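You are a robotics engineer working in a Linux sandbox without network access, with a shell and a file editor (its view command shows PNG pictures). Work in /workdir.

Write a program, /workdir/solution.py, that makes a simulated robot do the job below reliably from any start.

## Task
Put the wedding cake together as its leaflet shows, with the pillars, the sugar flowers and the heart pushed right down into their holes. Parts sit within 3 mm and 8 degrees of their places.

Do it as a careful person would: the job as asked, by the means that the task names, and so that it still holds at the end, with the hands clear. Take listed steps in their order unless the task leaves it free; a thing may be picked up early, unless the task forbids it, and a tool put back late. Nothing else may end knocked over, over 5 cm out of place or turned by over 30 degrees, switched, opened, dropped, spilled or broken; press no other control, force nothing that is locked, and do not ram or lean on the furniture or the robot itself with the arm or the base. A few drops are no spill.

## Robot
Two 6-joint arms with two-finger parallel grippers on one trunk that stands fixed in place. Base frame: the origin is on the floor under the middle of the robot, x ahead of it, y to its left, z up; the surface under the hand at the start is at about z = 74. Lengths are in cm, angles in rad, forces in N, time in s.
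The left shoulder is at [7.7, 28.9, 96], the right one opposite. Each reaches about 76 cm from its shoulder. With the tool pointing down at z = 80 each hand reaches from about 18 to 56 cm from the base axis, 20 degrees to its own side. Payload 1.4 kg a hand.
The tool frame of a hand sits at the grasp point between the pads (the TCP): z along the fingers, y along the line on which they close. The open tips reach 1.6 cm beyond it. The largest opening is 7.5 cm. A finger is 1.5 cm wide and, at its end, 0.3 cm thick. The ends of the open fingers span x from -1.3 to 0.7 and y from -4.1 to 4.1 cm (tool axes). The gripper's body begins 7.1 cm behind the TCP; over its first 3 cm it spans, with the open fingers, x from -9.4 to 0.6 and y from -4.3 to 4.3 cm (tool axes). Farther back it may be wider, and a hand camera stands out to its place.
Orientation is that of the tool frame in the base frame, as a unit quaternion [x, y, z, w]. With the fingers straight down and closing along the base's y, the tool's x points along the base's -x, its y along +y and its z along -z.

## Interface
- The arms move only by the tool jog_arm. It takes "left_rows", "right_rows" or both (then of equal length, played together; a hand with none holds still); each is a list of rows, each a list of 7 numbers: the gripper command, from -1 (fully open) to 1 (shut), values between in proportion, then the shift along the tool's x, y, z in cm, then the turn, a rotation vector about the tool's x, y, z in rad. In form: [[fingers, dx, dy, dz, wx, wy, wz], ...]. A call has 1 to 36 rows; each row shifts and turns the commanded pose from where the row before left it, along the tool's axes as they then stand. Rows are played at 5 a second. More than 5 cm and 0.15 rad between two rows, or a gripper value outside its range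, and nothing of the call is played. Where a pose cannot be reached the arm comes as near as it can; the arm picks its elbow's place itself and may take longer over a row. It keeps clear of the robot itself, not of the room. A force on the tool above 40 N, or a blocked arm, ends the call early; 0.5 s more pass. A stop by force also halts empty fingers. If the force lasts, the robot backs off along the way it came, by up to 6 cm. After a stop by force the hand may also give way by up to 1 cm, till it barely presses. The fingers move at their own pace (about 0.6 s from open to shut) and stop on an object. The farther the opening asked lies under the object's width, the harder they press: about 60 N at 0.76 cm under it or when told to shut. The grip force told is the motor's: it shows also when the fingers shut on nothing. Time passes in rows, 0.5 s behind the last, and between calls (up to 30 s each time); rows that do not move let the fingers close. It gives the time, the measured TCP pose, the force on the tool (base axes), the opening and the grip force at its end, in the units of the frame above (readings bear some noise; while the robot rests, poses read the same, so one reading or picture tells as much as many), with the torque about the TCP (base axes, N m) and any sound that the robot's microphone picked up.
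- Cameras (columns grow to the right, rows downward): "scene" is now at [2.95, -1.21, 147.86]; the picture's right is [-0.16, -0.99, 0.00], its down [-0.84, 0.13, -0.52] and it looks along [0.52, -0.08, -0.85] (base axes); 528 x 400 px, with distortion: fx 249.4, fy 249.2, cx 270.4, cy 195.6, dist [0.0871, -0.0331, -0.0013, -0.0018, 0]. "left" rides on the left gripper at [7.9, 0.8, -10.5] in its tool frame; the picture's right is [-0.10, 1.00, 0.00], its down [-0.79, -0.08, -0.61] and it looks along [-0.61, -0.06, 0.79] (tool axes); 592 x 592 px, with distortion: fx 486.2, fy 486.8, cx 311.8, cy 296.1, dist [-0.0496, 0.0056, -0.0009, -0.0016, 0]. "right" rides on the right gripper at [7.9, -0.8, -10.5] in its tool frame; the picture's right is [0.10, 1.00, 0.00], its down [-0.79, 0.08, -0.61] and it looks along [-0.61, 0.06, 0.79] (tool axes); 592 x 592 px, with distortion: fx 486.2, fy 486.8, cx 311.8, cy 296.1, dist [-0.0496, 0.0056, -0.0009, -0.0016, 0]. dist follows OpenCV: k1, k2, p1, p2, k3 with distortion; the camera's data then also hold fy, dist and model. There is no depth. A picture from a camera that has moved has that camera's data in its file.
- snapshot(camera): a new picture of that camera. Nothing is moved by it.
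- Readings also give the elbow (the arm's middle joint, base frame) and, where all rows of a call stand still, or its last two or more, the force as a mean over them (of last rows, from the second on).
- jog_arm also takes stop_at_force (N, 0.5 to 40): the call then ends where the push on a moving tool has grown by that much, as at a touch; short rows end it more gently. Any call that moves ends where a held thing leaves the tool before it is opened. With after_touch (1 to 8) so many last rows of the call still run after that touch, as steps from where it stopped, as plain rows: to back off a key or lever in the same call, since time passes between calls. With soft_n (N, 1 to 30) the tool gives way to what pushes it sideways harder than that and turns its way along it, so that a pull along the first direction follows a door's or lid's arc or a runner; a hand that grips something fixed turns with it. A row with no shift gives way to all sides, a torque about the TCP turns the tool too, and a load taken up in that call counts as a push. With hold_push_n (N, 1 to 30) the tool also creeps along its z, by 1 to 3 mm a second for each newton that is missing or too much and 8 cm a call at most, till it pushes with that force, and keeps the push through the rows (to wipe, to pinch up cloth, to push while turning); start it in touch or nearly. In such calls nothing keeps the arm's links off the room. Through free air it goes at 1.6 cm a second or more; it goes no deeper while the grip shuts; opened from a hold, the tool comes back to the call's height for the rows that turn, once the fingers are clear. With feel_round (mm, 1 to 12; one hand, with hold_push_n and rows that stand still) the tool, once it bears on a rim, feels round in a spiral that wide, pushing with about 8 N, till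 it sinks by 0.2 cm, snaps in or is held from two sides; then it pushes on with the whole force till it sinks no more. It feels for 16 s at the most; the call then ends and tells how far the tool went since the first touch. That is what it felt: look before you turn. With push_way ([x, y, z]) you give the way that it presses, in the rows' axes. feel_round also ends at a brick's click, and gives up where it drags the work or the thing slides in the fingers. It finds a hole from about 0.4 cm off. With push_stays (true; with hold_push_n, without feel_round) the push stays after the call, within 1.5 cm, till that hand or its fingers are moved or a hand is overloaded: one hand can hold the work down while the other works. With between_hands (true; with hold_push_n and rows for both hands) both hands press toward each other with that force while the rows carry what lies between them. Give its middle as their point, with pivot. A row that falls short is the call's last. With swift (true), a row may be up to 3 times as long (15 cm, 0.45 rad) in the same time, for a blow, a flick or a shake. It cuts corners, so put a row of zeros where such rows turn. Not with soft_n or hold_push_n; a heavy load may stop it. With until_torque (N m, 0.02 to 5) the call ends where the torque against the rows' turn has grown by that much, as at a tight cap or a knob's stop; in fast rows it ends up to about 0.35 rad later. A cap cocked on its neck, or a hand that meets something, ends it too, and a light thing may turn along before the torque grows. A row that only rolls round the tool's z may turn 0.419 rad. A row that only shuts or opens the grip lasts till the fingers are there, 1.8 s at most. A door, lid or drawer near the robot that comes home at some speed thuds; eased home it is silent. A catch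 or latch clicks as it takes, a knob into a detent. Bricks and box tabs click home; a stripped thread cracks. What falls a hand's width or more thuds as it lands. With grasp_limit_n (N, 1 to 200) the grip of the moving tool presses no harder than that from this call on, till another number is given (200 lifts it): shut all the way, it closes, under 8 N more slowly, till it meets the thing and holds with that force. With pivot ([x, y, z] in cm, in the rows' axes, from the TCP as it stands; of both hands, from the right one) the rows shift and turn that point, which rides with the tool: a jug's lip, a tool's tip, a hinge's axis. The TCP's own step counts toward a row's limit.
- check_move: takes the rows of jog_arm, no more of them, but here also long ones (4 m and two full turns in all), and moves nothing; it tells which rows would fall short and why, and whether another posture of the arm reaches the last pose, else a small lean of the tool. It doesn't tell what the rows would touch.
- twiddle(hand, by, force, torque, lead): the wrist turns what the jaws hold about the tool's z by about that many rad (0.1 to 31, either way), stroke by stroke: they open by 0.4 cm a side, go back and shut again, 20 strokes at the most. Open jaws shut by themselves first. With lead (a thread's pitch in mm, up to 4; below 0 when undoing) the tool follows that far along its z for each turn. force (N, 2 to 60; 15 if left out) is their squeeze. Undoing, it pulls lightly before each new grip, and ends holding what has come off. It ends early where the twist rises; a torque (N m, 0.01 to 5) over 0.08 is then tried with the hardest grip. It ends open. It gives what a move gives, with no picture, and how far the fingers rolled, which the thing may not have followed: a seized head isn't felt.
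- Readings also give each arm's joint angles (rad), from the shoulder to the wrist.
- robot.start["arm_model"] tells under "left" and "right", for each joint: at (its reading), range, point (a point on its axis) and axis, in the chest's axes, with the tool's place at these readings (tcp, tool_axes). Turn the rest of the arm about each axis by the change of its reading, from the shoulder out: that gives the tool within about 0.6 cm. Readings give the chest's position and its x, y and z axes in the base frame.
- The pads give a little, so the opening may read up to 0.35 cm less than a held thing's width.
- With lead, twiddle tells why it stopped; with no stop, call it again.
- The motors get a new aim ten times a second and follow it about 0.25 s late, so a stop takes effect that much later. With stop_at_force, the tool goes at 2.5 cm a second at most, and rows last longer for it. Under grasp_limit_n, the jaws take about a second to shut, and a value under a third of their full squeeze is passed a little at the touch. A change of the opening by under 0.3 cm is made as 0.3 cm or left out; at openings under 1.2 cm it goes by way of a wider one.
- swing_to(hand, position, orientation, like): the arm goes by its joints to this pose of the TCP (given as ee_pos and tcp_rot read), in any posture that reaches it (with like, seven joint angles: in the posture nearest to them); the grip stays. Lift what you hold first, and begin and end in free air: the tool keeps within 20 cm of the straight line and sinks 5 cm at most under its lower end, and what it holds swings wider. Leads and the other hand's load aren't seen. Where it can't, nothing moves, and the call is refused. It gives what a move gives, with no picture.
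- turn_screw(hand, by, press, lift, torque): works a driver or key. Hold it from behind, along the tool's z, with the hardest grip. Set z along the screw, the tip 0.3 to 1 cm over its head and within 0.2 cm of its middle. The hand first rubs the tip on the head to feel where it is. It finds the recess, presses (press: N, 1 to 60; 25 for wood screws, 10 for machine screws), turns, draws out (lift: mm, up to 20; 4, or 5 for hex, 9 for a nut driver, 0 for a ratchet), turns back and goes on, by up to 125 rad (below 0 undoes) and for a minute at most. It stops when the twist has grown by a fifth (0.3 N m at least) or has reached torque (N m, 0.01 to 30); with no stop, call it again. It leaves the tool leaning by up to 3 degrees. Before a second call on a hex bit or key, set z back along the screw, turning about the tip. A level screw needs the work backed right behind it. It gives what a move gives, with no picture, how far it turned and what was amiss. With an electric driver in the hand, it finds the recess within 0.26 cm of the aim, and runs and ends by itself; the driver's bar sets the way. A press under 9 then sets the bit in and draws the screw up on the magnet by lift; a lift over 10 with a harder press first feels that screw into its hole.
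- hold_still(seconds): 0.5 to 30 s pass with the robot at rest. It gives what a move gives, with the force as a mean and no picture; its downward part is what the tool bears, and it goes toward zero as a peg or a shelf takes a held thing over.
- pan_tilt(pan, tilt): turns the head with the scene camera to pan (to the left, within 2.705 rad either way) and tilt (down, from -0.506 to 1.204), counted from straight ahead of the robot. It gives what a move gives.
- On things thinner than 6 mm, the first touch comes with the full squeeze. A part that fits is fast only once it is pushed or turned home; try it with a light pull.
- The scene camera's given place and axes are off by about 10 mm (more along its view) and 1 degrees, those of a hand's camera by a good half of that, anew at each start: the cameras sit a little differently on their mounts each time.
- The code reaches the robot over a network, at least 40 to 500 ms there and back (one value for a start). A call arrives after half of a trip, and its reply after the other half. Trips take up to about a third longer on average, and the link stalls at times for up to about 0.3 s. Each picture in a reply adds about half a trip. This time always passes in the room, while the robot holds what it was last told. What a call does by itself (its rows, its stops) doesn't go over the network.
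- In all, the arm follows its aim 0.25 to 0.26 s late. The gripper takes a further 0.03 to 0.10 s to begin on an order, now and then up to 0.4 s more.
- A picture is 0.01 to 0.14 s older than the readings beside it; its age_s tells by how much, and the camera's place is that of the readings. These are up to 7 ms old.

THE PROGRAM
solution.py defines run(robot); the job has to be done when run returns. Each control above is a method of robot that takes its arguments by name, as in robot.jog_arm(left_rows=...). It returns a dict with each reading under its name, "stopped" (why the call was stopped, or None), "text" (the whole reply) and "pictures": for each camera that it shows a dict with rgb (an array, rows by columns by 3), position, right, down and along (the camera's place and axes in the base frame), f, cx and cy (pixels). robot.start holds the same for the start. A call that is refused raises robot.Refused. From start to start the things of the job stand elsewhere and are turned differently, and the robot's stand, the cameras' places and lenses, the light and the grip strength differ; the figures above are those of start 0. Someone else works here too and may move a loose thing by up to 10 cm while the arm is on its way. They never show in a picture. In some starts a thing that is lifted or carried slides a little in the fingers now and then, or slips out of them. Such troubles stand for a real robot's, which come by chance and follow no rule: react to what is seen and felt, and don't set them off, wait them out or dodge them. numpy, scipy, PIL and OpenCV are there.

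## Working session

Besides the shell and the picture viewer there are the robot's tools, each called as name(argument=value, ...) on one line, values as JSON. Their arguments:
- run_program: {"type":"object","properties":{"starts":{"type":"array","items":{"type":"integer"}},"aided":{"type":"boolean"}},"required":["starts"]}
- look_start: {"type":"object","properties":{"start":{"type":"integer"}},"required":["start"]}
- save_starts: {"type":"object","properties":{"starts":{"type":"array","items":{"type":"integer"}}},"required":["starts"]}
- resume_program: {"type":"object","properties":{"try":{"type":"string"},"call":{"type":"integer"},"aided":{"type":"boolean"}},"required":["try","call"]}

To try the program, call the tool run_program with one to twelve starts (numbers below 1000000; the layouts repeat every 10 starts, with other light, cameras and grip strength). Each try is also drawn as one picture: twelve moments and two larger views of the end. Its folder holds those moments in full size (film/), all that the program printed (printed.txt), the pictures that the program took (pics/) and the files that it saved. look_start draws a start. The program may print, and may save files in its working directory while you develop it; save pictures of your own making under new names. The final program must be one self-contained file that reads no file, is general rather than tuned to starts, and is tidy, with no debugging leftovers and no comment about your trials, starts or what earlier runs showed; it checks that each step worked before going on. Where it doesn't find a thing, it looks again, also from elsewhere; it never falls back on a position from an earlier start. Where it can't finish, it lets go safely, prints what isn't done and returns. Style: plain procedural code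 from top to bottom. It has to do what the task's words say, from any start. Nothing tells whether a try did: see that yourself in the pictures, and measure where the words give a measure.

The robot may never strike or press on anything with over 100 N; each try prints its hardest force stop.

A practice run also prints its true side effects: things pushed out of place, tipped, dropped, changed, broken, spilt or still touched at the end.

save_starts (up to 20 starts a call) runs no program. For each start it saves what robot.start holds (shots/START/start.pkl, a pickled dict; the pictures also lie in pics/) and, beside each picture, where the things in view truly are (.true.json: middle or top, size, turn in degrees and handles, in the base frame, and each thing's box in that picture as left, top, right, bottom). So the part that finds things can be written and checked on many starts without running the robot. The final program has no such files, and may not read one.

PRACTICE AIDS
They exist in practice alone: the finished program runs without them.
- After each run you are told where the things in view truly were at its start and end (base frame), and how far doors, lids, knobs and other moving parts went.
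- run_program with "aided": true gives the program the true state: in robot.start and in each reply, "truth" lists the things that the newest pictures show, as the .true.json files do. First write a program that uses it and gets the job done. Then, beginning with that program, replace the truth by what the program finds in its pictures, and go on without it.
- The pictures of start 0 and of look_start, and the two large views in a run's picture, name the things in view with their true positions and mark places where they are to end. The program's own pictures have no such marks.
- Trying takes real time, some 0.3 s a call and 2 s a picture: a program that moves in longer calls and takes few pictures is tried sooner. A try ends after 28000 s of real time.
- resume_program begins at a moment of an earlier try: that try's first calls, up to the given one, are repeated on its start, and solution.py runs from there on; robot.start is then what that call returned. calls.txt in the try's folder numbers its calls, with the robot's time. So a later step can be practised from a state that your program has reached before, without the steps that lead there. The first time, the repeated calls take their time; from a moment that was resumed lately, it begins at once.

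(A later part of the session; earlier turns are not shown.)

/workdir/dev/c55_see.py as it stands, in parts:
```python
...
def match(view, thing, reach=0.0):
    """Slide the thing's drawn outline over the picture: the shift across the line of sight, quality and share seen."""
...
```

```bash
cd /workdir; for r in 045 046 047 048 049 050 051 052 053 054 055 056 057 058 060 061 062 063 064; do d=$(ls -d runs/${r}_* | head -1); echo "$r: $(awk '/^def run\(robot\)/{n++} {a[NR]=$0} END{for(i=NR;i>0;i--) if(a[i] ~ /^def run\(robot\)/){ if(i<NR-3 || 1){ for(j=i+1;j<=i+3;j++) printf "%s | ", substr(a[j],1,140)}; c++; if(c>=2) break}}' $d/solution.py)" | cut -c1-420; done
```

```text
045:     import traceback |     try: _run(robot) |     except Exception: say('CRASH', traceback.format_exc()[-900:]); print('CRASH') |     steps(fresh(robot), range(19)) | _run = run | def run(robot): | 
046:     import traceback |     try: _run(robot) |     except Exception: say('CRASH', traceback.format_exc()[-900:]); print('CRASH') |     w = fresh(robot); seat = w.seats[13]; thing = loose(w, MIDDLE_TIER)[0]; merits = seat_merits(w, seat) |     arm = plan_fetch(w, [thing], merits).arm; thing = inspect(w, arm, thing); plan = plan_fetch(w, [thing], merits); rot = plan.rot; arm = p |     checkpoint(w, 13) | 
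047:     import traceback |     try: _run(robot) |     except Exception: say('CRASH', traceback.format_exc()[-900:]); print('CRASH') |     w = fresh(robot); seat = w.seats[13]; thing = loose(w, MIDDLE_TIER)[0]; merits = seat_merits(w, seat) |     LL = pickle.load(open('/workdir/dev/layouts.pkl', 'rb')); lay = int(np.argmin([norm(l['cake'][:2] - w.cake[:2]) + norm([f for n, f, a, y |     stop_at = (2, 4, 6, 8, 10, 12,
048:     f = open('log.txt', 'w') |     def P(*a): print(*a, file=f, flush=True) |     for name, call in (('check', lambda: robot.check_move(left_rows=[[-1, 0, 0, 0, 0, 0, 0]])), ('snap', lambda: robot.snapshot(camera='left | 
049:     import traceback |     try: _run(robot) |     except Exception: say('CRASH', traceback.format_exc()[-900:]); print('CRASH') |     w = restart(robot, '047', 13); arm, thing, rot = to_dowel(w) |     gf = lambda: '%.2f/%.1f' % (arm.gap, w.reply[arm.name + '_grip_force']) |     def wait(t): take_readings(w, w.robot.hold_still(seconds=t)); return gf() | 
050:     import traceback |     try: _run(robot) |     except Exception: say('CRASH', traceback.format_exc()[-900:]); print('CRASH') |     w = restart(robot, '047', 13); arm, thing, rot = to_dowel(w); sg = [1] |     gf = lambda: '%.2f/%.1f' % (arm.gap, w.reply[arm.name + '_grip_force']) |     def wait(t): take_readings(w, w.robot.hold_still(seconds=t)); return gf() | 
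051:     import traceback |     try: _run(robot) |     except Exception: say('CRASH', traceback.format_exc()[-900:]); print('CRASH') |     w = restart(robot, '047', 13); arm, thing, rot = to_dowel(w) |     gf = lambda: '%.2f/%.1f' % (arm.gap, w.reply[arm.name + '_grip_force']) |     def wait(t): take_readings(w, w.robot.hold_still(seconds=t)); return gf() | 
052:     import traceback |     try: _run(robot) |     except Exception: say('CRASH', traceback.format_exc()[-900:]); print('CRASH') |     steps(fresh(robot), range(19)) | _run = run | def run(robot): | 
053:     import traceback |     try: _run(robot) |     except Exception: say('CRASH', traceback.format_exc()[-900:]); print('CRASH') |     w = restart(robot, '047', 13); arm, thing, rot = to_dowel(w) |     gf = lambda: '%.2f/%.1f' % (arm.gap, arm.squeeze) |     s0 = spacing(w, arm, thing); dent = 0 | 
054:     import traceback |     try: _run(robot) |     except Exception: say('CRASH', traceback.format_exc()[-900:]); print('CRASH') |     w = restart(robot, '047', 13); arm, thing, rot = to_dowel(w) |     gf = lambda: '%.2f/%.1f' % (arm.gap, arm.squeeze) |     s0 = spacing(w, arm, thing); dent = 0 | 
055:     import traceback |     try: _run(robot) |     except Exception: say('CRASH', traceback.format_exc()[-900:]); print('CRASH') |     w = restart(robot, '047', 13); arm, thing, rot = to_dowel(w) |     gf = lambda: '%.2f/%.1f' % (arm.gap, arm.squeeze) |     s0 = spacing(w, arm, thing); dent = 0 | 
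056:     import traceback |     try: _run(robot) |     except Exception: say('CRASH', traceback.format_exc()[-900:]); print('CRASH') |     w = restart(robot, '047', 13); steps(w, [1, 2, 3, 13, 14]); say('give', [a.give for a in w.arms.values()]) | _run = run | def run(robot): | 
057:     import traceback |     try: _run(robot) |     except Exception: say('CRASH', traceback.format_exc()[-900:]); print('CRASH') |     DEV.budget = 430; w = restart(robot, "047", 13); steps(w, [1, 2, 3, 13, 14]); say('give', [a.give for a in w.arms.values()]) | _run = run | def run(robot): | 
058:     import traceback |     try: _run(robot) |     except Exception: say('CRASH', traceback.format_exc()[-900:]); print('CRASH') |     w = restart(robot, '047', 13); arm, thing, rot = to_dowel(w) |     gf = lambda: '%.2f/%.1f' % (arm.gap, arm.squeeze) |     s0 = spacing(w, arm, thing); dent = 0 | 
060:     import traceback |     try: _run(robot) |     except Exception: say('CRASH', traceback.format_exc()[-900:]); print('CRASH') |     w = restart(robot, '047', 13); arm, thing, rot = to_dowel(w) |     gf = lambda: '%.2f/%.1f' % (arm.gap, arm.squeeze) |     s0 = spacing(w, arm, thing); dent = 0 | 
061:     import traceback |     try: _run(robot) |     except Exception: say('CRASH', traceback.format_exc()[-900:]); print('CRASH') |     robot.pan_tilt(pan=2.6, tilt=-.5); robot.snapshot(camera='scene'); sg = 1; rnd = np.random.default_rng(1) |     def order(c, L, shift=0, n=1): |         return robot.jog_arm(left_rows=[[1 - c / 3.75, shift / n, 0, 0, 0, 0, 0]] * n, grasp_limit_n=L) | 
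062:     import traceback |     try: _run(robot) |     except Exception: say('CRASH', traceback.format_exc()[-900:]); print('CRASH') |     w = restart(robot, '047', 13); arm, thing, rot = to_dowel(w); sg = [1] |     gf = lambda: '%.2f/%.1f' % (arm.gap, arm.squeeze) |     def rows(cs, L): | 
063:     import traceback |     try: _run(robot) |     except Exception: say('CRASH', traceback.format_exc()[-900:]); print('CRASH') |     w = restart(robot, '047', 13); arm, thing, rot = to_dowel(w); sg = [1] |     gf = lambda: '%.2f/%.1f' % (arm.gap, arm.squeeze) |     def rows(cs, L): | 
064:     import traceback |     try: _run(robot) |     except Exception: say('CRASH', traceback.format_exc()[-900:]); print('CRASH') |     w = restart(robot, '047', 13); arm, thing, rot = to_dowel(w); sg = [1] |     gf = lambda: '%.2f/%.1f' % (arm.gap, arm.squeeze) |     def rows(cs, L): | 
```

```bash
cd /workdir; cat dev/e45.py dev/e47.py | cut -c1-220; for r in 053 054 055 058 060; do echo "== $r"; cat runs/${r}_*/log.txt | grep -E '^L ' | awk '{print $2}' | sort | uniq -c | tr '\n' ' '; done; echo; cat runs/060_*/log.txt | grep -E '^L ' | cut -c1-90 | head -50; echo; cat runs/061_*/log.txt | cut -c1-170 | head -24
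```

```text
def run(robot):
    w = restart(robot, '047', 13); arm, thing, rot = to_dowel(w)
    gf = lambda: '%.2f/%.1f' % (arm.gap, arm.squeeze)
    s0 = spacing(w, arm, thing); dent = 0
    V = [(.86, 7.9, 4.5), (.78, 7.9, 3.0), (.86, 10, 3.0), (.78, 7.9, 4.5), (.86, 7.9, 3.0), (.78, 10, 4.5)]
    k = int(abs(w.cake[0] * 100)) % 6
    for c, L, a in (V[k:] + V[:k]) * 2:
        set_opening(w, arm, a, grasp_limit_n=200); wait(w, .5); g = arm.gap; t0 = w.reply['time_s']
        set_opening(w, arm, c, grasp_limit_n=L); r = [gf(), '%.1fs' % (w.reply['time_s'] - t0)]; F = [0, arm.squeeze]; G = [arm.gap]
        for t in (.5, .5, .5, 1, 2): wait(w, t); F.append(arm.squeeze); r.append(gf()); G.append(arm.gap)
        if max(F) > 19 or min(G) < .93:
            set_opening(w, arm, 2.6); wait(w, 2); dent = 1 - spacing(w, arm, thing) / s0; r.append('dent %.0f' % (100 * dent))
        say('L', L, c, '%.1f' % g, *r)
        if not dent < .04 or min(G) < .3: break
    arm.grip = 1 - 2.8 / 3.75; slide(w, arm, arm.pos - 5 * rot[:, 2], rot, .3)
def run(robot):
    w = restart(robot, '047', 13); arm, thing, rot = to_dowel(w); sg = [1]
    gf = lambda: '%.2f/%.1f' % (arm.gap, arm.squeeze)
    def rows(cs, L):
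        R = []
        for c in cs: sg[0] *= -1; R.append([1 - c / 3.75, .05 * sg[0], 0, 0, 0, 0, 0])
        take_readings(w, w.robot.jog_arm(**{arm.name + '_rows': R}, grasp_limit_n=L)); return gf() + '@%.1f' % (w.reply['time_s'] - t0)
    s0 = spacing(w, arm, thing); dent = 0
    V = [('V1', 1.6, [([.9] * 4 + [0], 8)]), ('V2', 1.5, [([.9], 200), ([0], 8)]), ('V3', 1.28, [([.9] * 2 + [0], 8)]), ('V4', 1.6, [([.9] * 3 + [0], 6)]), ('V5', 1.5, [([.9], 200), ([0], 4)])]
    k = int(abs(w.cake[0] * 100)) % 5
    for name, a, calls in (V[k:] + V[:k]) * 3:
        set_opening(w, arm, 2.2, grasp_limit_n=200); wait(w, 1.5); set_opening(w, arm, a); wait(w, .5); r = [gf(), '|']; t0 = w.reply['time_s']; G = []
        for cs, L in calls: r.append(rows(cs, L)); G.append(arm.gap)
        for t in (.5, .5, .5, 2): wait(w, t); r.append(gf()); G.append(arm.gap)
        if min(G) < .93:
            set_opening(w, arm, 2.6); wait(w, 2); dent = 1 - spacing(w, arm, thing) / s0; r.append('dent %.0f' % (100 * dent))
        say('L', name, *r)
        if not dent < .04 or min(G) < .3: break
    arm.grip = 1 - 2.8 / 3.75; slide(w, arm, arm.pos - 5 * rot[:, 2], rot, .3)
== 053
     33 4      71 5 == 054
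     16 10      16 12      13 14       7 17      16 8 == 055
     11 7      35 8       7 9 == 058
     34 7     103 7.90 == 060
      8 10      15 7.90 
L 10 0.78 4.5 1.04/5.0 3.6s 0.98/7.0 0.96/5.7 0.96/5.7 0.96/5.7 0.96/5.9
L 7.90 0.86 4.5 1.16/5.3 3.0s 0.98/15.1 0.97/3.7 0.98/4.8 0.98/5.3 0.98/5.0
L 7.90 0.78 3.0 1.18/4.4 2.0s 0.96/3.0 0.97/5.3 0.97/5.7 0.97/5.5 0.97/5.6
L 10 0.86 3.0 1.12/16.7 1.9s 1.00/5.6 0.96/8.1 0.94/7.3 0.94/7.1 0.94/7.5
L 7.90 0.78 4.5 1.00/4.8 3.9s 0.98/5.0 0.98/4.2 0.98/4.6 0.98/3.8 0.98/4.6
L 7.90 0.86 3.0 1.08/17.7 2.0s 0.98/5.2 0.98/5.3 0.98/4.8 0.98/4.0 0.98/4.8
L 10 0.78 4.5 1.02/6.3 3.5s 0.96/7.5 0.95/6.6 0.95/7.3 0.95/7.3 0.95/6.8
L 7.90 0.86 4.5 1.00/4.9 3.9s 0.98/4.3 0.98/4.5 0.98/4.0 0.98/3.5 0.98/4.3
L 7.90 0.78 3.0 1.09/18.1 2.0s 0.98/4.9 0.98/4.9 0.98/4.0 0.98/4.7 0.98/5.0
L 10 0.86 3.0 1.06/17.0 2.1s 0.98/9.0 0.95/7.1 0.95/6.8 0.94/6.8 0.94/6.5
L 7.90 0.78 4.5 1.02/3.7 3.7s 1.01/3.5 1.00/4.8 0.98/4.3 0.98/4.1 0.98/4.7
L 7.90 0.86 3.0 1.07/16.9 2.0s 0.98/4.6 0.98/4.3 0.98/4.5 0.98/4.7 0.98/4.1
L 7.90 0.78 4.5 1.17/5.9 3.0s 1.02/19.3 0.94/6.2 0.94/6.9 0.94/6.7 0.94/6.5 dent 0
L 7.90 0.86 3.0 1.15/5.7 2.0s 1.00/19.3 0.96/5.7 0.97/5.6 0.97/6.0 0.97/5.6 dent -0
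L 10 0.78 4.5 1.00/38.7 3.7s 0.96/7.1 0.96/6.4 0.96/6.9 0.96/6.5 0.96/7.2 dent -0
L 7.90 0.86 4.5 1.15/5.8 3.0s 1.00/18.8 0.79/56.1 0.55/56.2 0.89/0.4 0.89/0.0 dent nan
L 10 0.86 3.0 1.13/13.0 1.9s 1.01/6.9 0.92/26.9 1.20/0.1 0.83/2.3 0.83/2.5 dent 14
L 7.90 0.78 3.0 1.15/5.4 2.1s 0.94/7.1 0.94/8.0 0.94/7.3 0.94/7.7 0.94/8.0
L 10 0.86 3.0 1.01/7.0 3.0s 0.97/6.3 0.97/5.6 0.97/5.9 0.97/5.9 0.97/6.3
L 7.90 0.78 4.5 1.15/4.2 3.1s 0.97/8.0 0.97/7.4 0.94/7.2 0.94/7.2 0.94/7.4
L 7.90 0.86 3.0 1.15/4.6 2.1s 0.94/7.6 0.94/8.0 0.94/8.6 0.94/8.0 0.94/7.9
L 10 0.78 4.5 1.12/11.1 3.1s 1.04/6.9 0.94/26.3 0.83/20.7 0.79/19.2 1.19/0.0 dent 9
L 7.90 0.86 3.0 1.09/8.4 2.1s 1.03/4.7 0.69/52.1 0.93/0.1 0.93/0.1 0.93/0.0 dent 21

A 3.00 8 3.04 0.8s:2.03/0 1.9s:0.00/5
A 3.00 8 3.00 1.4s:1.40/0 2.6s:0.00/10
A 3.00 8 3.00 1.3s:1.20/0 2.6s:0.00/0
A 3.00 8 3.00 0.9s:2.04/0 2.3s:0.00/0
A 3.00 8 3.00 1.5s:1.10/0 3.0s:0.00/10
A 3.00 8 3.00 0.8s:2.03/0 2.3s:0.00/0
A 3.00 8 3.00 1.3s:1.40/0 2.9s:0.00/10
A 3.10 8 3.10 0.8s:2.10/0 1.9s:0.00/0
A 3.10 8 3.10 1.4s:1.20/0 2.6s:0.00/0
A 3.10 8 3.10 1.4s:1.50/0 2.7s:0.00/0
A 3.10 8 3.10 1.4s:1.50/0 2.8s:0.00/0
A 3.10 8 3.10 1.3s:1.50/0 2.9s:0.00/0
A 3.10 8 3.10 1.4s:1.50/0 2.9s:0.00/0
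A 3.10 8 3.10 1.3s:1.50/0 2.9s:0.00/0
A 3.20 8 3.20 0.8s:2.20/0 2.0s:0.00/24
A 3.20 8 3.20 1.5s:1.60/0 2.7s:0.00/30
A 3.20 8 3.20 0.8s:2.30/0 2.1s:0.00/10
A 3.20 8 3.20 0.9s:2.20/0 2.3s:0.00/31
A 3.20 8 3.20 1.4s:1.60/0 2.9s:0.00/31
A 3.20 8 3.20 1.4s:1.60/0 2.9s:0.00/30
A 3.20 8 3.20 1.3s:1.60/0 2.9s:0.00/31
A 3.00 7 3.00 1.3s:1.40/0 2.4s:0.00/10
A 3.00 7 3.00 1.4s:1.40/0 2.6s:0.00/10
A 3.00 7 3.00 1.3s:1.40/0 2.6s:0.00/10
```

```bash
cd /workdir; for r in 053 058; do echo "== $r"; for d in runs/${r}_*; do echo "-- $d"; grep -E '^L ' $d/log.txt | awk '{w=0; for(i=1;i<=NF;i++) if($i=="WIDE") w=1; printf "%s@%s:%s%s ", $2,$3,$4,(w?"W":""); for(i=6;i<=NF;i++) if($i=="BAD"||$i=="dent") printf "[%s %s] ", $i, $(i+1)}'; echo; done; done | cut -c1-520; sed -n 1,14p runs/053_*0/solution.py >/dev/null; cat dev/e46.py | cut -c1-200
```

```text
== 053
-- runs/053_start50
5@2.98:1.15/3.6 [BAD dent] [dent 19] 
-- runs/053_start51
5@2.93:1.14/5.9 [BAD dent] [dent 7] 5@1.58:0.94/1.9 [dent 7] 4@1.66:1.02/7.0 5@2.86:1.04/5.8 5@1.69:1.06/3.8 [BAD dent] [dent 7] 4@1.58:0.95/2.4 [dent 7] 5@2.95:0.94/19.1 [dent 7] 5@1.57:0.82/30.1 [dent 8] 4@1.58:1.03/3.4 5@2.88:1.03/3.4 [BAD dent] [dent 8] 5@1.55:0.92/2.5 [dent 8] 4@1.62:0.92/21.4 [dent 10] 5@2.90:0.84/21.3 [dent 10] 5@1.61:0.86/21.3 [dent 11] 4@1.63:0.97/6.0 [dent 10] 5@2.92:0.74/35.7 [dent 12] 
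-- runs/053_start52
5@2.95:1.05/2.6 5@1.76:1.17/6.3 [dent 2] 4@1.76:1.06/3.0 5@2.95:1.15/5.4 [dent 3] 5@1.62:1.06/2.6 4@1.76:1.14/5.1 [dent 3] 5@2.86:1.08/7.8 5@1.73:0.97/39.1 [BAD dent] [dent 8] 4@1.59:0.81/32.5 [dent 9] 5@2.88:1.05/4.1 5@1.66:1.03/5.3 4@1.69:1.06/3.8 5@2.82:0.97/7.1 [dent 8] 5@1.63:1.00/6.0 4@1.66:1.02/5.1 5@2.88:1.05/4.0 [BAD dent] [dent 9] 5@1.57:0.89/41.7 [dent 9] 4@1.63:0.99/6.4 [dent 9] 
-- runs/053_start53
5@2.92:1.14/6.6 [BAD dent] [dent 2] 5@1.89:1.01/2.5 4@1.72:1.10/5.5 5@2.96:1.13/3.5 [dent 2] 5@1.85:1.03/1.7 4@1.74:1.12/4.8 [dent 6] 5@2.87:0.94/18.9 [dent 8] 5@1.64:1.00/5.9 4@1.65:1.01/5.3 5@2.86:1.01/4.1 [BAD dent] [dent 8] 5@1.68:0.91/17.6 [dent 9] 4@1.73:0.87/19.9 [dent 9] 5@2.92:0.78/32.3 [dent 10] 5@1.65:0.97/3.7 [BAD dent] [dent 10] 4@1.56:0.86/38.8 [dent 10] 5@2.90:0.83/22.2 [dent 10] 5@1.59:0.83/21.5 [dent 10] 4@1.59:0.85/22.8 [dent 10] 
-- runs/053_start56
5@2.95:1.01/2.6 5@1.73:1.12/5.2 [dent 6] 4@1.58:0.79/30.9 [dent 11] 5@2.84:0.97/2.5 [BAD dent] [dent 11] 5@1.66:0.79/17.3 [dent 13] 
-- runs/053_start57
5@2.94:1.15/6.3 [dent 2] 5@1.65:1.01/2.1 4@1.71:0.94/39.7 [BAD dent] [dent 8] 5@2.87:0.98/4.4 [BAD dent] [dent 8] 5@1.57:0.88/43.3 [dent 8] 4@1.57:0.88/43.9 [dent 11] 5@2.62:0.84/19.5 [dent 11] 5@1.57:0.88/44.0 [dent 11] 4@1.57:0.84/22.9 [dent 10] 5@2.87:0.80/25.3 [dent 10] 5@1.65:0.84/21.3 [dent 11] 4@1.61:0.80/23.0 [dent 12] 5@2.87:0.80/27.8 [dent 12] 5@1.57:0.84/45.7 [dent 12] 4@1.54:0.80/43.0 [dent 12] 5@2.90:0.80/20.6 [dent 12] 5@1.68:0.77/26.4 [dent 11] 4@1.65:0.77/52.6 [dent 11] 
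-- runs/053_start58
5@2.94:1.14/6.3 [dent 3] 5@1.61:1.04/2.7 4@1.74:1.12/4.1 [BAD dent] [dent 4] 5@2.87:1.08/7.7 5@1.72:1.10/5.1 4@1.76:1.12/3.1 [BAD dent] [dent 3] 5@2.88:1.08/7.3 5@1.72:1.10/4.9 4@1.69:1.10/5.9 5@2.94:1.12/4.2 [dent 4] 5@1.61:0.98/2.3 4@1.69:1.08/5.7 5@2.93:1.10/4.2 [BAD dent] [dent 10] 5@1.69:1.03/3.3 [BAD dent] [dent 10] 4@1.61:0.94/42.2 [BAD dent] [dent 15] 
-- runs/053_start59
5@2.96:1.15/4.7 [dent 1] 5@1.90:1.02/2.4 4@1.73:1.14/5.4 [BAD dent] [dent 9] 5@2.91:0.88/22.4 [dent 9] 5@1.65:1.02/6.3 4@1.66:1.02/5.5 5@2.88:0.91/20.3 [dent 11] 5@1.62:0.85/23.0 [dent 12] 4@1.62:0.91/42.2 [dent 12] 5@2.86:0.99/4.3 5@1.70:0.83/23.4 [dent 12] 4@1.58:0.88/41.0 [dent 12] 5@2.90:0.90/18.3 [BAD dent] [dent 21] 
== 058
-- runs/058_start50
7.90@4.5:0.00/18.1 [BAD dent] [dent 0] 7.90@3.0:0.00/11.6 [dent -0] 7@4.5:0.00/11.6 [dent -0] 7.90@5.5:0.00/0.1 [dent -0] 7.90@4.5:0.00/11.2 [dent -0] 7.90@3.0:0.00/0.0 [dent -2] 7@4.5:0.00/10.6 [dent -2] 7.90@5.5:0.00/0.1 [dent -2] 7.90@4.5:0.00/11.2 [dent -2] 7.90@3.0:0.00/10.9 [dent -2] 7@4.5:0.00/0.1 [dent -2] 7.90@5.5:0.06/0.0 [dent -2] 7.90@4.6:0.00/0.0 [dent -2] 7.90@3.0:0.00/11.6 [dent -2] 7@4.5:0.00/11.1 [dent -2] 7.90@5.5:0.00/0.0 [dent -2] 7.90@4.5:0.00/11.4 [dent -2] 7.90@3.0:0.00/11.7 [dent -2] 7@4.5:0
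-- runs/058_start51
7.90@4.5:1.06/4.2 7.90@3.0:1.03/14.7 7@4.5:1.04/35.1 [dent 0] 7.90@5.5:1.12/8.2W 7.90@4.5:0.98/15.7 7.90@3.0:0.98/4.6 7@4.5:1.16/4.8W 7.90@5.5:0.98/4.8 7.90@4.5:1.07/17.7W 7.90@3.0:1.01/35.9 [dent 0] 7@4.5:1.16/4.1W 7.90@5.5:1.02/4.5 7.90@4.5:1.01/5.2 7.90@3.0:1.07/17.6W 7@4.5:1.07/16.6W 7.90@5.5:1.08/3.8W 7.90@4.5:1.13/21.2W [dent -0] 7.90@3.0:1.08/18.0W 7@4.5:1.15/5.2W 7.90@5.5:1.02/4.3 
-- runs/058_start52
7.90@4.5:1.17/6.7W 7.90@3.0:1.17/6.0W 7@4.5:1.17/6.3W 7.90@5.5:1.03/4.7 7.90@4.5:1.03/4.3 7.90@3.0:1.05/5.1 7@4.5:1.03/34.5 [dent 0] 7.90@5.5:1.05/5.4 7.90@4.5:1.03/4.6 7.90@3.0:1.03/33.7 [dent -0] 7@4.5:1.03/3.3 7.90@5.5:1.06/4.5 7.90@4.5:1.03/3.8 7.90@3.0:1.03/33.8 [dent -0] 7@4.5:1.19/4.0W 7.90@5.5:1.06/4.1 7.90@4.5:0.94/6.5 7.90@3.0:1.15/6.3W 7@4.5:1.15/5.7W 7.90@5.5:0.85/26.6 [BAD dent] [dent 4] 
-- runs/058_start53
7.90@4.5:1.00/6.9 7.90@3.0:1.01/30.7 [dent -0] 7@4.5:1.17/3.7W 7.90@5.5:1.01/6.0 7.90@4.5:1.13/19.3W [dent -0] 7.90@3.0:1.05/16.0 7@4.5:1.16/4.8W 7.90@5.5:1.00/5.9 7.90@4.5:1.09/16.9W 7.90@3.0:1.05/5.4 7@4.5:1.01/5.1 7.90@5.5:1.01/5.5 7.90@4.5:1.01/7.2 7.90@3.0:1.12/19.0W 7@4.5:1.16/4.6W 7.90@5.5:1.01/6.4 7.90@4.5:1.08/16.8W 7.90@3.0:1.09/15.9W 7@4.5:1.17/4.0W 7.90@5.5:1.01/5.9 
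-- runs/058_start54
7.90@4.5:1.15/5.0W 7.90@3.0:1.01/5.6 7@4.5:1.15/3.6W 7.90@5.5:1.04/5.3 7.90@4.5:1.01/7.0 7.90@3.0:1.08/16.3W 7@4.5:1.01/2.8 7.90@5.5:1.04/6.9 7.90@4.5:1.08/15.7W 7.90@3.0:1.01/7.0 7@4.5:1.15/4.3W 7.90@5.5:1.04/6.4 7.90@4.5:1.01/6.6 7.90@3.0:1.04/15.7 7@4.5:1.15/4.6W 7.90@5.5:1.01/8.6 7.90@4.5:1.15/4.7W 7.90@3.1:1.01/6.3 7@4.5:1.04/14.9 7.90@5.5:1.04/5.4 
-- runs/058_start55
7.90@4.5:0.98/6.3 7.90@3.0:1.09/21.8W [dent -0] 7@4.5:0.98/6.5 7.90@5.5:0.98/5.4 7.90@4.5:1.02/3.7 7.90@3.0:0.96/5.7 7@4.5:0.93/7.4 7.90@5.5:1.13/5.4W 7.90@4.5:0.96/6.1 7.90@3.0:0.93/42.9 [BAD dent] [dent 14] 
-- runs/058_start56
7.90@4.5:1.12/10.8W 7.90@3.0:1.04/18.1 7@4.5:1.15/3.6W 7.90@5.5:1.01/4.4 7.90@4.5:1.01/4.2 7.90@3.0:0.97/6.2 7@4.5:0.83/26.0 [BAD dent] [dent 7] 
-- runs/058_start57
7.90@4.5:1.01/5.0 7.90@3.0:1.08/18.1W 7@4.5:0.98/6.2 7.90@5.5:1.15/8.4W 7.90@4.5:0.98/6.4 7.90@3.0:1.01/17.0 7@4.5:1.15/5.7W 7.90@5.5:1.01/5.1 7.90@4.5:1.01/5.6 7.90@3.0:0.94/7.2 7@4.4:0.98/3.5 7.90@5.5:1.01/5.6 7.90@4.5:1.05/4.4 7.90@3.0:0.98/6.6 7@4.5:1.01/10.9 7.90@5.5:0.98/4.7 7.90@4.5:1.05/18.2 7.90@3.0:1.01/3.2 7@4.5:1.05/18.5 7.90@5.4:0.98/6.0 
def run(robot):
    robot.pan_tilt(pan=2.6, tilt=-.5); robot.snapshot(camera='scene'); sg = 1; rnd = np.random.default_rng(1)
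    def order(c, L, shift=0, n=1):
        return robot.jog_arm(left_rows=[[1 - c / 3.75, shift / n, 0, 0, 0, 0, 0]] * n, grasp_limit_n=L)
    for a, L in [(3.0, 8), (3.1, 8), (3.2, 8), (3.0, 7), (3.0, 5), (3.0, 12), (2.2, 8)]:
        S = []
        for k in range(7):
            order(a, 200); r = robot.hold_still(seconds=.5); t0, g0 = r['time_s'], r['left_finger_gap']; sg = -sg
            r = order(0, L, .1 * sg); T = [(r['time_s'] - t0, r['left_finger_gap'], r['left_grip_force'])]; dt = .5 + .09 * k
            while T[-1][1] > .1 and len(T) < 5:
                r = robot.hold_still(seconds=dt); dt = .5; T.append((r['time_s'] - t0, r['left_finger_gap'], r['left_grip_force']))
            say('A', a, L, g0, *['%.1fs:%.2f/%.0f' % t for t in T])
```

```bash
cd /workdir; for r in 046 049 050 051; do d=$(ls -d runs/${r}_* | head -1); echo "=== $r"; awk '/^def run\(robot\)/{c++} c==2' $d/solution.py | cut -c1-230 | head -22 | tail -16; for d in $(ls -d runs/${r}_* | head -2); do tail -n 12 $d/log.txt | cut -c1-200; echo -; done; done
```

```text
=== 046
        v = keep(look(w, arm), 'dent'); t = held(arm) if arm.load else thing; fr = frame_of(t)
        local = Record(**dict(vars(v), pos=(v.pos - t.foot) @ fr, rot=fr.T @ v.rot))
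        _, P, W = holes_on_level(local, 6.7); P = P[(norm(P[:, :2]) < 5.5) & (np.abs(np.log(W / .6)) < .6)]
        return [float(norm(a - b)) for a, b in combinations(P, 2)], dev_truth(w, t)[1:4]
    def wait(t): take_readings(w, w.robot.hold_still(seconds=t)); return gf()
    arm.grip = 1 - 2.6 / 3.75; travel(w, arm, joints_for(arm, grip_point(thing) - rot @ PINCH - 4.5 * rot[:, 2], rot))
    for limits in ((4,), (5,), (6,), (5, 7), (5, 9)):
        slide(w, arm, grip_point(thing) - rot @ PINCH - 2 * rot[:, 2], rot, .25)
        v = look(w, arm); s = hole_shift(v, thing.foot + BUD_HOLES @ frame_of(thing).T, .6, 1.2)
        if s is not None: r = unit(grip_point(thing) - v.pos); thing.foot = thing.foot - (s - r * s[2] / r[2])
        slide(w, arm, grip_point(thing) - rot @ PINCH, rot, .25); miss = nudge(w, arm, PINCH, grip_point(thing), .1, .15, 3)
        say('LIM', limits, 'shift', s, 'miss', miss, see()); r = []
        for l in limits: set_opening(w, arm, 0, l); r += [gf(), wait(1.5)]
        frame = rot.T @ frame_of(thing); pinch = (grip_point(thing) - arm.pos) @ arm.rot * [1, 0, 1]
        arm.load = Record(kind=MIDDLE_TIER, foot=pinch - thing.grip * frame[:, 2], frame=frame, widths=thing.widths); p0, r0 = arm.pos, arm.rot
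        say('  shut', r, see()); arm.weight = 4.; slide(w, arm, p0 + 1.5 * UP, r0, .25); a = see(); say('  lift', gf(), arm.pos[2] - p0[2], a)
  lift (0.00 32.20) 3.28 ((4.88) ([7.03 -4.54 -3.37] tilt 0))
  open (() ([7.04 -4.53 -.03] tilt 0))
!! jog_arm 361.60 stopped in row 6 (right hand): the force on the tool passed its limit at 40 N (the reading ['stopped in row 6 (right hand): the force on the tool passed its limit at 40 N (the readin
!! jog_arm 364.30 stopped in row 7 (right hand): the force on the tool passed its limit at 40 N (the reading ['stopped in row 7 (right hand): the force on the tool passed its limit at 40 N (the readin
PALM 0 0 [33.02 -16.66] ((2.13 10.83 4.40) (2.01 10.71 4.60) (2.16 10.72 1.60) (2.11 10.54 3.60))
PALM 0.50 0 [31.82 15.74] ((1.51 13.39 -0.10) (0.72 12.60 1.10) (0.66 12.55 6.10) (0.60 12.48 9.60))
PALM 0.70 0 [31.82 15.74] ((1.36 13.73 -0.60) (0.95 13.33 3.90) (0.88 13.26 9.50) (0.78 13.16 15.30))
PALM 0.85 0 [30.62 26.54] ((1.46 13.89 -0.30) (1.22 13.64 2.30) (1.16 13.56 4.60) (1.12 13.50 6.60))
none 1.00
none 1.00
none 1.00
none 1.30
-
  held (0.82 6.30) ((6.19) ([-.19 -.26 -.32] tilt 1))
  open ((7.22) ([-.30 -.42 -.03] tilt 0))
LIM (5 7) shift [.17 -.14 .29] miss [.04 -.05 .10] ((7.25) ([.38 -.58 -.03] tilt 0))
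  shut ((0.99 17.70) (0.63 32.00) (0.59 6.00) (0.66 8.40)) ((5.59) ([.41 -.54 .07] tilt 1))
  lift (0.66 7.90) 1.05 ((5.57) ([.29 -.50 -.18] tilt 1))
  held (0.66 8.40) ((5.58) ([.32 -.22 -.21] tilt 1))
  open ((6.36) ([.35 -.32 -.03] tilt 0))
LIM (5 9) shift [.12 -.05 .24] miss [-.03 .06 -.08] ((6.35 8.02 6.31) ([.90 -.39 -.03] tilt 0))
  shut ((0.79 17.40) (0.59 7.20) (0.63 7.10) (0.63 6.70)) ((5.45) ([.89 -.37 .07] tilt 1))
  lift (0.63 7.30) 0.88 ((5.47) ([.77 -.49 -.11] tilt 1))
  held (0.63 7.20) ((5.47) ([.83 -.34 -.10] tilt 1))
  open ((6.14) ([.65 -.37 -.03] tilt 0))
-
=== 049
def run(robot):
    w = restart(robot, '047', 13); arm, thing, rot = to_dowel(w)
    gf = lambda: '%.2f/%.1f' % (arm.gap, w.reply[arm.name + '_grip_force'])
    def wait(t): take_readings(w, w.robot.hold_still(seconds=t)); return gf()
    def order(c, limit=200): take_readings(w, w.robot.jog_arm(**{arm.name + '_rows': [[1 - c / 3.75, 0, 0, 0, 0, 0, 0]]}, grasp_limit_n=limit)); return gf()
    s0 = spacing(w, arm, thing); dent = 0
    for c in (.97, .95, .93, .91, .89, .89, .87, .87, .85, .85, .82, .79, .76):
        r = [order(c + .34), wait(1), '|', order(c), wait(.5), wait(.5), wait(2)]; s1 = spacing(w, arm, thing)
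        order(2.4); wait(2); dent = 1 - spacing(w, arm, thing) / s0
        say('C', c, *r, 's', 100 * (1 - s1 / s0), 'dent', 100 * dent)
        if dent > .2: break
    arm.grip = 1 - 2.8 / 3.75; slide(w, arm, arm.pos - 5 * rot[:, 2], rot, .3)
_run = run
C 0.93 1.24/0.1 1.24/0.0 | 0.98/5.6 0.95/4.1 0.94/2.8 0.92/2.0 s 15.75 dent 10.54
C 0.91 1.22/0.1 1.22/0.1 | 0.95/6.0 0.91/4.0 0.89/3.6 0.89/2.6 s 17.06 dent 10.53
C 0.89 1.19/0.2 1.19/0.1 | 0.86/52.7 0.90/0.6 0.91/1.6 0.91/1.7 s 16.37 dent 12.02
C 0.89 1.21/0.0 1.21/0.0 | 0.94/6.8 0.90/4.0 0.88/3.5 0.86/3.0 s 18.14 dent 12.01
!! jog_arm 113.90 stopped in row 1 (left hand): the held thing left the tool; the commanded pose is now the  ['stopped in row 1 (left hand): the held thing left the tool; the commanded pose is now the
C 0.87 1.18/0.0 1.18/0.0 | 0.70/45.4 0.86/1.8 0.86/2.3 0.86/1.9 s 18.35 dent 13.70
C 0.87 1.18/0.0 1.18/0.1 | 0.94/3.7 0.90/2.0 0.89/1.8 0.88/1.7 s 17.68 dent 13.59
C 0.85 1.18/0.1 1.18/0.0 | 0.90/7.5 0.85/5.2 0.83/3.8 0.82/3.5 s 19.83 dent 13.60
C 0.85 1.22/0.1 1.22/0.2 | 0.92/4.6 0.90/3.0 0.89/1.9 0.88/1.6 s 17.75 dent 13.73
C 0.82 1.18/0.0 1.18/0.0 | 0.88/7.1 0.84/4.8 0.82/4.3 0.82/3.2 s 20.06 dent 13.59
C 0.79 1.12/0.0 1.12/0.0 | 0.82/31.4 0.85/4.2 0.83/3.8 0.82/3.0 s 19.92 dent 13.66
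C 0.76 1.12/0.0 1.12/0.0 | 0.78/27.4 0.85/5.9 0.82/4.3 0.80/4.3 s nan dent 13.61
-
C 0.91 1.26/0.1 1.26/0.1 | 0.97/4.1 0.97/2.2 0.94/1.7 0.94/1.4 s 17.82 dent 12.76
C 0.89 1.22/0.1 1.22/0.1 | 1.01/5.5 0.94/3.1 0.94/2.0 0.94/1.8 s 19.03 dent 12.75
C 0.89 1.22/0.1 1.22/0.0 | 0.97/6.4 0.94/4.0 0.90/3.1 0.90/2.7 s 20.68 dent 12.94
C 0.87 1.19/0.0 1.19/0.0 | 0.94/7.0 0.90/3.8 0.86/4.0 0.86/3.6 s 23.14 dent 13.17
C 0.87 1.15/0.4 1.15/0.3 | 0.97/5.2 0.94/3.5 0.68/45.5 0.83/1.7 s 24.89 dent 18.34
!! jog_arm 149.00 stopped in row 1 (left hand): the held thing left the tool; the commanded pose is now the  ['stopped in row 1 (left hand): the held thing left the tool; the commanded pose is now the
C 0.85 1.22/0.1 1.22/0.1 | 0.90/0.5 0.86/2.1 0.86/2.3 0.86/2.1 s nan dent 18.16
!! jog_arm 163.10 stopped in row 1 (left hand): the held thing left the tool; the commanded pose is now the  ['stopped in row 1 (left hand): the held thing left the tool; the commanded pose is now the
C 0.85 1.15/0.1 1.15/0.1 | 0.86/0.5 0.90/1.2 0.90/1.6 0.90/1.2 s nan dent 18.21
C 0.82 1.19/0.1 1.19/0.0 | 0.90/5.2 0.86/3.4 0.83/2.8 0.83/2.7 s nan dent 18.28
C 0.79 1.15/0.4 1.15/0.5 | 0.86/31.7 0.86/3.3 0.83/2.8 0.83/2.0 s nan dent 17.86
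C 0.76 1.15/0.7 1.15/0.6 | 0.86/8.5 0.79/6.0 0.79/4.8 0.79/4.5 s nan dent nan
-
=== 050
    gf = lambda: '%.2f/%.1f' % (arm.gap, w.reply[arm.name + '_grip_force'])
    def wait(t): take_readings(w, w.robot.hold_still(seconds=t)); return gf()
    def order(c, limit=200):
        sg[0] *= -1; take_readings(w, w.robot.jog_arm(**{arm.name + '_rows': [[1 - c / 3.75, .06 * sg[0], 0, 0, 0, 0, 0]]}, grasp_limit_n=limit)); return gf()
    H = thing.foot + BUD_HOLES @ frame_of(thing).T; H = H[np.argsort(norm(H - arm.pos - arm.rot @ arm.cam_pos))[:2]]
    def sp(v):
        got = [find_hole(v, h, .6, 1.3) for h in H]
        return np.nan if any(g is None for g in got) else float(norm(got[0] - got[1]))
    order(1.5); wait(1); v = look(w, arm); off = outer(v) - arm.gap; s0 = sp(v); dent = 0
    for a, c, L in ((3.0, 0, 5), (2.9, 0, 5), (2.8, 0, 5), (1.6, .9, 200), (2.9, 0, 10), (1.6, .85, 200), (1.6, .7, 200)):
        order(a); wait(2); t0 = w.reply['time_s']; c = c and c - 1.2 * dent
        r = order(c, L); t1 = w.reply['time_s']; V = [look(w, arm) for _ in range(16)]; r2 = wait(.5); t2 = w.reply['time_s']
        say('T', a, c, L, 'first', t1 - t0, r, 'last', t2 - t0, r2, wait(2)); say('  gap', np.array([outer(v) - off for v in V])); say('  s  ', ' '.join('%3.0f' % (100 - 100 * sp(v) / s0) for v in V))
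        order(2.4); wait(2); d = 1 - sp(look(w, arm)) / s0; say('  dent', 100 * d); dent = d if d == d else dent
    arm.grip = 1 - 2.8 / 3.75; slide(w, arm, arm.pos - 5 * rot[:, 2], rot, .3)
_run = run
T 2.90 0 10 first 2.60 1.00/6.0 last 6.20 0.93/7.6 0.93/8.1
  gap [.98 .98 .98 .98 .97 .96 .95 .94 .94 .93 .93 .93 .92 .92 .92 .92]
  s    13  13  14  14  14  15  15  15  16  16  16  16  16  16  17  17
  dent 0.90
T 1.60 0.84 200 first 0.80 1.06/20.9 last 4.40 0.85/0.1 0.85/0.1
  gap [1.04 1.01 .98 .96 .90 .88 .86 .86 .84 .78 .74 .69 .66 .62 .60 .57]
  s    11  13  14  16  18  18  19  19  21 nan nan nan nan nan nan nan
  dent nan
T 1.60 0.69 200 first 1.70 0.69/2.3 last 5.40 0.68/2.0 0.68/1.5
  gap [.67 .67 .67 .67 .67 .67 .67 .67 .67 .67 .67 .67 .67 .67 .67 .67]
  s   nan nan nan nan nan nan nan nan nan nan nan nan nan nan nan nan
  dent nan
-
T 2.90 0 10 first 2.10 1.12/18.5 last 8.40 0.97/6.7 0.97/7.2
  gap [1.06 1.01 .95 .95 .94 .95 .94 .94 .94 .94 .94 .95 .94 .94 .95 .94]
  s    10  15  16  16  16  16  16  16  16  16  16  16  16  16  16  16
  dent 0.49
T 1.60 0.84 200 first 1.30 1.01/15.4 last 7.90 0.86/28.1 0.97/3.8
  gap [.98 .94 .91 .81 1.24 .97 .87 .82 1.24 .95 .85 .79 1.23 .90 .80 .93]
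  s    15  17  21  26  14  17  23  24  14  19  24  26  16  21  25  17
  dent 6.95
T 1.60 0.62 200 first 1.10 0.94/24.8 last 7.60 0.79/19.3 0.79/18.3
  gap [.88 .82 .79 .79 .78 .78 .78 .78 .78 .78 .78 .78 .79 .78 .78 .78]
  s    22  25  26  26  26  27  27  27  27  27  27  27  27  27  27  27
  dent 7.39
-
=== 051
def run(robot):
    w = restart(robot, '047', 13); arm, thing, rot = to_dowel(w)
    gf = lambda: '%.2f/%.1f' % (arm.gap, w.reply[arm.name + '_grip_force'])
    def wait(t): take_readings(w, w.robot.hold_still(seconds=t)); return gf()
    def order(c, limit=200): take_readings(w, w.robot.jog_arm(**{arm.name + '_rows': [[1 - c / 3.75, 0, 0, 0, 0, 0, 0]]}, grasp_limit_n=limit)); return gf()
    s0 = spacing(w, arm, thing); rnd = np.random.default_rng(int(abs(w.cake[1]) * 1000))
    for i in range(21):
        a, L = 1.5 + .05 * (i * 8 % 21), (1, 2, 3)[i % 3] if i < 18 else 4
        order(a); wait(1.); g = arm.gap; t0 = w.reply['time_s']
        r = [order(0, L), '%.1f' % (w.reply['time_s'] - t0), wait(.5), wait(.5), wait(.5), wait(3)]
        order(2.6); wait(2); dent = 1 - spacing(w, arm, thing) / s0
        say('L', L, g, *r, 'dent %.0f' % (100 * dent))
        if not dent < .08: break
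    arm.grip = 1 - 2.8 / 3.75; slide(w, arm, arm.pos - 5 * rot[:, 2], rot, .3)
_run = run
L 1 1.99 1.16/3.0 1.5 1.13/2.1 1.12/1.6 1.12/0.4 1.10/0.7 dent 0
L 2 2.32 1.08/2.2 2.1 1.08/1.7 1.08/1.2 1.08/1.5 1.08/2.0 dent 0
L 3 1.68 1.07/1.9 1.8 1.07/1.9 1.07/1.6 1.07/1.5 1.07/1.9 dent 0
L 1 2.06 1.09/28.7 1.4 1.04/2.0 1.04/2.0 1.04/2.3 1.04/2.5 dent 0
L 2 2.64 1.19/1.5 1.8 1.04/36.4 1.01/2.9 1.01/2.8 1.01/3.0 dent 0
L 3 1.81 1.18/3.0 1.2 1.15/1.7 0.94/2.4 0.97/4.0 0.97/4.3 dent -0
L 1 2.27 1.07/2.0 2.1 1.07/2.1 1.07/1.6 1.07/2.0 1.07/2.0 dent 0
L 2 1.57 1.19/1.7 1.0 1.01/2.1 1.03/2.2 1.03/3.2 1.03/2.6 dent -0
L 3 2.03 1.14/5.7 1.4 1.09/3.5 1.08/2.3 1.07/2.3 1.07/2.6 dent -0
L 4 2.57 1.06/1.9 2.3 1.06/2.2 1.06/1.7 1.06/1.7 1.06/2.7 dent -0
L 4 1.76 1.15/4.4 1.2 1.12/3.1 0.96/18.0 0.92/5.2 0.94/6.6 dent 1
L 4 2.14 1.07/1.5 2.0 1.07/2.2 1.07/1.8 1.07/1.6 1.07/1.8 dent 1
-
L 1 2.00 1.08/2.1 2.0 1.08/1.8 1.08/2.4 1.08/2.0 1.08/2.7 dent -0
L 2 2.27 1.07/1.6 2.3 1.07/1.9 1.07/2.6 1.07/2.1 1.07/1.8 dent -1
L 3 1.66 1.07/1.9 2.2 1.07/1.9 1.07/2.0 1.07/2.2 1.07/1.9 dent -1
L 1 2.07 1.16/4.2 1.5 1.12/2.9 1.10/1.9 1.10/1.6 1.10/2.0 dent -0
L 2 2.60 1.08/1.9 2.5 1.08/1.9 1.08/2.1 1.08/2.1 1.08/2.3 dent -1
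L 3 1.89 0.97/3.9 2.1 0.99/3.9 1.00/5.0 1.00/4.9 1.00/5.0 dent -0
L 1 2.30 1.08/1.8 2.3 1.08/1.2 1.08/1.8 1.08/1.7 1.08/1.3 dent -0
L 2 1.59 1.01/1.9 1.9 1.04/3.0 1.04/3.0 1.04/2.8 1.04/2.9 dent -1
L 3 2.04 1.14/5.7 1.6 1.10/3.3 1.08/2.6 1.08/1.6 1.08/1.8 dent -0
L 4 2.57 1.08/2.0 2.5 1.07/2.0 1.07/2.1 1.07/1.6 1.07/2.4 dent -0
L 4 1.77 1.16/4.1 1.4 1.12/2.7 0.91/3.1 0.96/5.4 0.97/5.9 dent -0
L 4 2.17 1.14/7.0 1.6 1.08/4.6 1.07/2.5 1.05/3.3 1.05/2.7 dent -0
-
```

```bash
cd /workdir; grep -n -B3 -A3 'grasp_limit_n.\{0,4\}7.9' runs/066_start80/calls.txt | cut -c1-170 | head -30; head -3 runs/066_start80/calls.txt | cut -c1-200; cat runs/058_start5[1-7]/log.txt | grep -E '^L 7.90 5' | awk '{print $4,$5}' | tr '\n' ';'
```

```text
1 0.9 s swing_to
2 1.9 s swing_to
3 5.2 s jog_arm
1.12/8.2 3.8s;0.98/4.8 4.4s;1.02/4.5 4.4s;1.08/3.8 4.1s;1.02/4.3 4.4s;1.03/4.7 4.4s;1.05/5.4 4.4s;1.06/4.5 4.4s;1.06/4.1 4.3s;0.85/26.6 4.6s;1.01/6.0 4.5s;1.00/5.9 4.5s;1.01/5.5 4.7s;1.01/6.4 4.5s;1.01/5.9 4.5s;1.04/5.3 4.4s;1.04/6.9 4.4s;1.04/6.4 4.4s;1.01/8.6 4.5s;1.04/5.4 4.4s;0.98/5.4 4.4s;1.13/5.4 3.7s;1.01/4.4 4.3s;1.15/8.4 3.8s;1.01/5.1 4.5s;1.01/5.6 4.5s;0.98/4.7 4.6s;0.98/6.0 4.6s;
```

```bash
cd /workdir; cat > dev/pt.py <<'E'
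import sys,glob,re
for d in sorted(sum([glob.glob('/workdir/runs/%s*'%r) for r in sys.argv[1:]],[])):
    try: L=open(d+'/log.txt').read().split('\n')
    except Exception: continue
    c=[int(l.split()[4]) for l in L if l.startswith('=== CHECKPOINT 13')]
    P=[l.split()[1:] for l in L if re.match(r'\s+pinch \d',l)]
    if not c or not P: continue
    C=[l.split() for l in open(d+'/calls.txt')]
    C=[(float(x[1]),x[3]) for x in C if len(x)>3][c[0]:c[0]+90]
    for i,(t,n) in enumerate(C):
        if n=='hold_still':
            print(d[-11:],'first',P[0][:3],' dt',[ '%.1f%s'%(C[j][0]-C[j-1][0],C[j][1][0]) for j in range(i-1,i+5)], [l for l in L[L.index([l for l in L if l.startswith('=== CHECKPOINT 13')][0]):] if 'at grip' in l][0][9:]);break
E
python3 dev/pt.py 066 065 059 052 | cut -c1-220
```

```text
052_start60 first ['0.97/3.3', '1.01/4.5', '1.01/4.6']  dt ['1.8j', '2.1h', '2.1j', '1.5h', '1.5h', '1.5h']  [-.05 -.08 .01] [-.10 -.60 .30]
052_start61 first ['1.16/4.0', '1.13/2.9', '1.00/17.9']  dt ['1.2j', '1.7h', '1.5j', '1.2h', '1.3h', '1.2h']  [-.02 .03 .03] [.10 1.50 -.70]
052_start62 first ['0.99/4.4', '0.99/4.9', '1.01/5.1']  dt ['1.0j', '1.6h', '2.0j', '1.1h', '1.1h', '1.1h']  [-.01 .02 -.07] [-3.10 .70 -.90]
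052_start63 first ['1.15/5.8', '1.10/2.8', '1.09/2.9']  dt ['1.0j', '1.5h', '1.2j', '1.0h', '1.1h', '1.0h']  [-.05 -.08 -.01] [1.10 .30 .20]
052_start64 first ['1.07/3.8', '1.06/4.2', '1.07/4.3']  dt ['1.1j', '1.7h', '1.7j', '1.2h', '1.3h', '1.2h']  [-.25 .02 -.26] [3.00 -1.30 .10]
052_start65 first ['1.15/2.7', '0.91/24.1', '0.96/5.5']  dt ['0.8j', '1.6h', '1.2j', '1.2h', '1.1h', '1.1h']  [-.03 .07 .04] [-.70 .60 -.60]
052_start66 first ['0.88/30.5']  dt ['0.9j', '1.7h', '1.9j', '1.0j', '1.6h', '1.4j']  [-.10 -.01 -.13] [-2.50 .90 -1.80]
052_start67 first ['1.16/5.9', '1.10/3.5', '1.08/2.7']  dt ['1.0j', '1.7h', '1.3j', '1.2h', '1.1h', '1.2h']  [-.02 .02 -.01] [-2.10 -.40 .60]
052_start68 first ['1.03/3.2', '1.03/3.5', '1.03/3.4']  dt ['1.1j', '1.8h', '2.2j', '1.3h', '1.2h', '1.2h']  [.07 .06 .10] [2.90 -.30 .20]
052_start69 first ['1.16/5.3', '1.12/2.7', '1.08/1.5']  dt ['1.3j', '1.9h', '1.5j', '1.5h', '1.4h', '1.4h']  [.01 -.01 .05] [-.30 .30 .80]
059_start70 first ['0.79/34.7']  dt ['0.9j', '1.1h', '3.7j', '1.0j', '1.0h', '2.6j']  [.03 -.08 .02] [-.80 .10 -.30]
059_start71 first ['0.99/6.3', '0.99/5.2', '0.99/5.8']  dt ['1.1j', '1.1h', '3.9j', '1.2h', '1.2h', '1.2h']  [.09 -.01 .02] [-.30 -.10 -.50]
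059_start72 first ['1.05/4.4', '1.05/4.2', '1.05/3.9']  dt ['1.0j', '1.2h', '3.8j', '1.1h', '1.2h', '1.1h']  [-.09 -.07 -.05] [-.60 -.30 -.80]
059_start73 first ['1.18/4.4', 'hangs']  dt ['1.1j', '1.2h', '3.1j', '1.2j', '1.3h', '2.5j']  [-.06 .04 .06] [.10 .20 -1.00]
065_start76 first ['0.99/5.3', '0.99/6.0', '0.99/5.7']  dt ['1.1j', '1.2h', '4.5j', '1.2h', '1.1h', '1.2h']  [-.09 -.02 -.11] [1.80 .60 -1.20]
065_start77 first ['1.02/5.2', '1.02/5.4', '1.02/5.2']  dt ['1.1j', '1.3h', '4.5j', '1.3h', '1.2h', '1.3h']  [.05 .04 .08] [1.10 -.60 -.60]
065_start78 first ['1.04/4.5', '1.04/3.9', '1.04/3.5']  dt ['1.1j', '1.2h', '4.4j', '1.3h', '1.2h', '1.2h']  [.04 .04 .07] [-.50 .60 .00]
065_start84 first ['1.01/6.0', '0.99/5.4', '0.99/4.7']  dt ['1.0j', '1.0h', '4.4j', '1.1h', '1.1h', '1.0h']  [.01 -.09 .01] [-.30 .00 .10]
066_start80 first ['0.81/34.8']  dt ['1.2j', '1.2h', '4.5j', '1.3j', '1.2h', '2.5j']  [.07 -.02 .00] [.60 .50 -.20]
066_start81 first ['1.05/4.0', '1.05/4.5', '1.05/5.0']  dt ['1.0j', '1.0h', '4.4j', '1.0h', '1.1h', '1.1h']  [.03 .07 .07] [.60 .60 -1.00]
066_start82 first ['1.03/4.7', '1.03/4.0', '1.03/4.0']  dt ['1.2j', '1.2h', '4.5j', '1.3h', '1.2h', '1.2h']  [.01 -.08 .10] [1.50 -.40 -.70]
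066_start83 first ['1.15/7.9', 'hangs']  dt ['0.9j', '1.1h', '3.6j', '1.0j', '1.2h', '2.7j']  [-.06 .07 .05] [-1.20 -.60 -.20]
066_start85 first ['0.84/28.1']  dt ['1.5j', '1.4h', '4.6j', '1.3j', '1.4h', '2.5j']  [-.04 -.06 .03] [.50 -.30 .50]
066_start86 first ['0.87/23.3']  dt ['1.0j', '1.1h', '4.3j', '1.0j', '1.1h', '2.0j']  [-.01 -.00 -.04] [-.30 -.60 -1.30]
066_start87 first ['1.05/4.2', '1.04/3.5', '1.03/3.2']  dt ['1.0j', '1.1h', '4.2j', '1.2h', '1.0h', '1.1h']  [.03 .03 .05] [-1.40 .30 .00]
066_start88 first ['1.13/7.6', 'hangs']  dt ['1.0j', '1.2h', '3.8j', '1.1j', '1.1h', '2.8j']  [-.03 .03 -.01] [2.60 -.50 .00]
066_start89 first ['0.96/3.8', '0.99/5.2', '0.99/4.6']  dt ['1.0j', '1.1h', '4.4j', '1.2h', '1.1h', '1.1h']  [.05 -.05 -.04] [-.80 .30 -.20]
066_start94 first ['1.03/6.7', '1.00/5.2', '1.00/4.8']  dt ['1.0j', '1.1h', '4.2j', '1.1h', '1.1h', '1.0h']  [-.02 -.10 -.01] [-2.30 .70 -.50]
```

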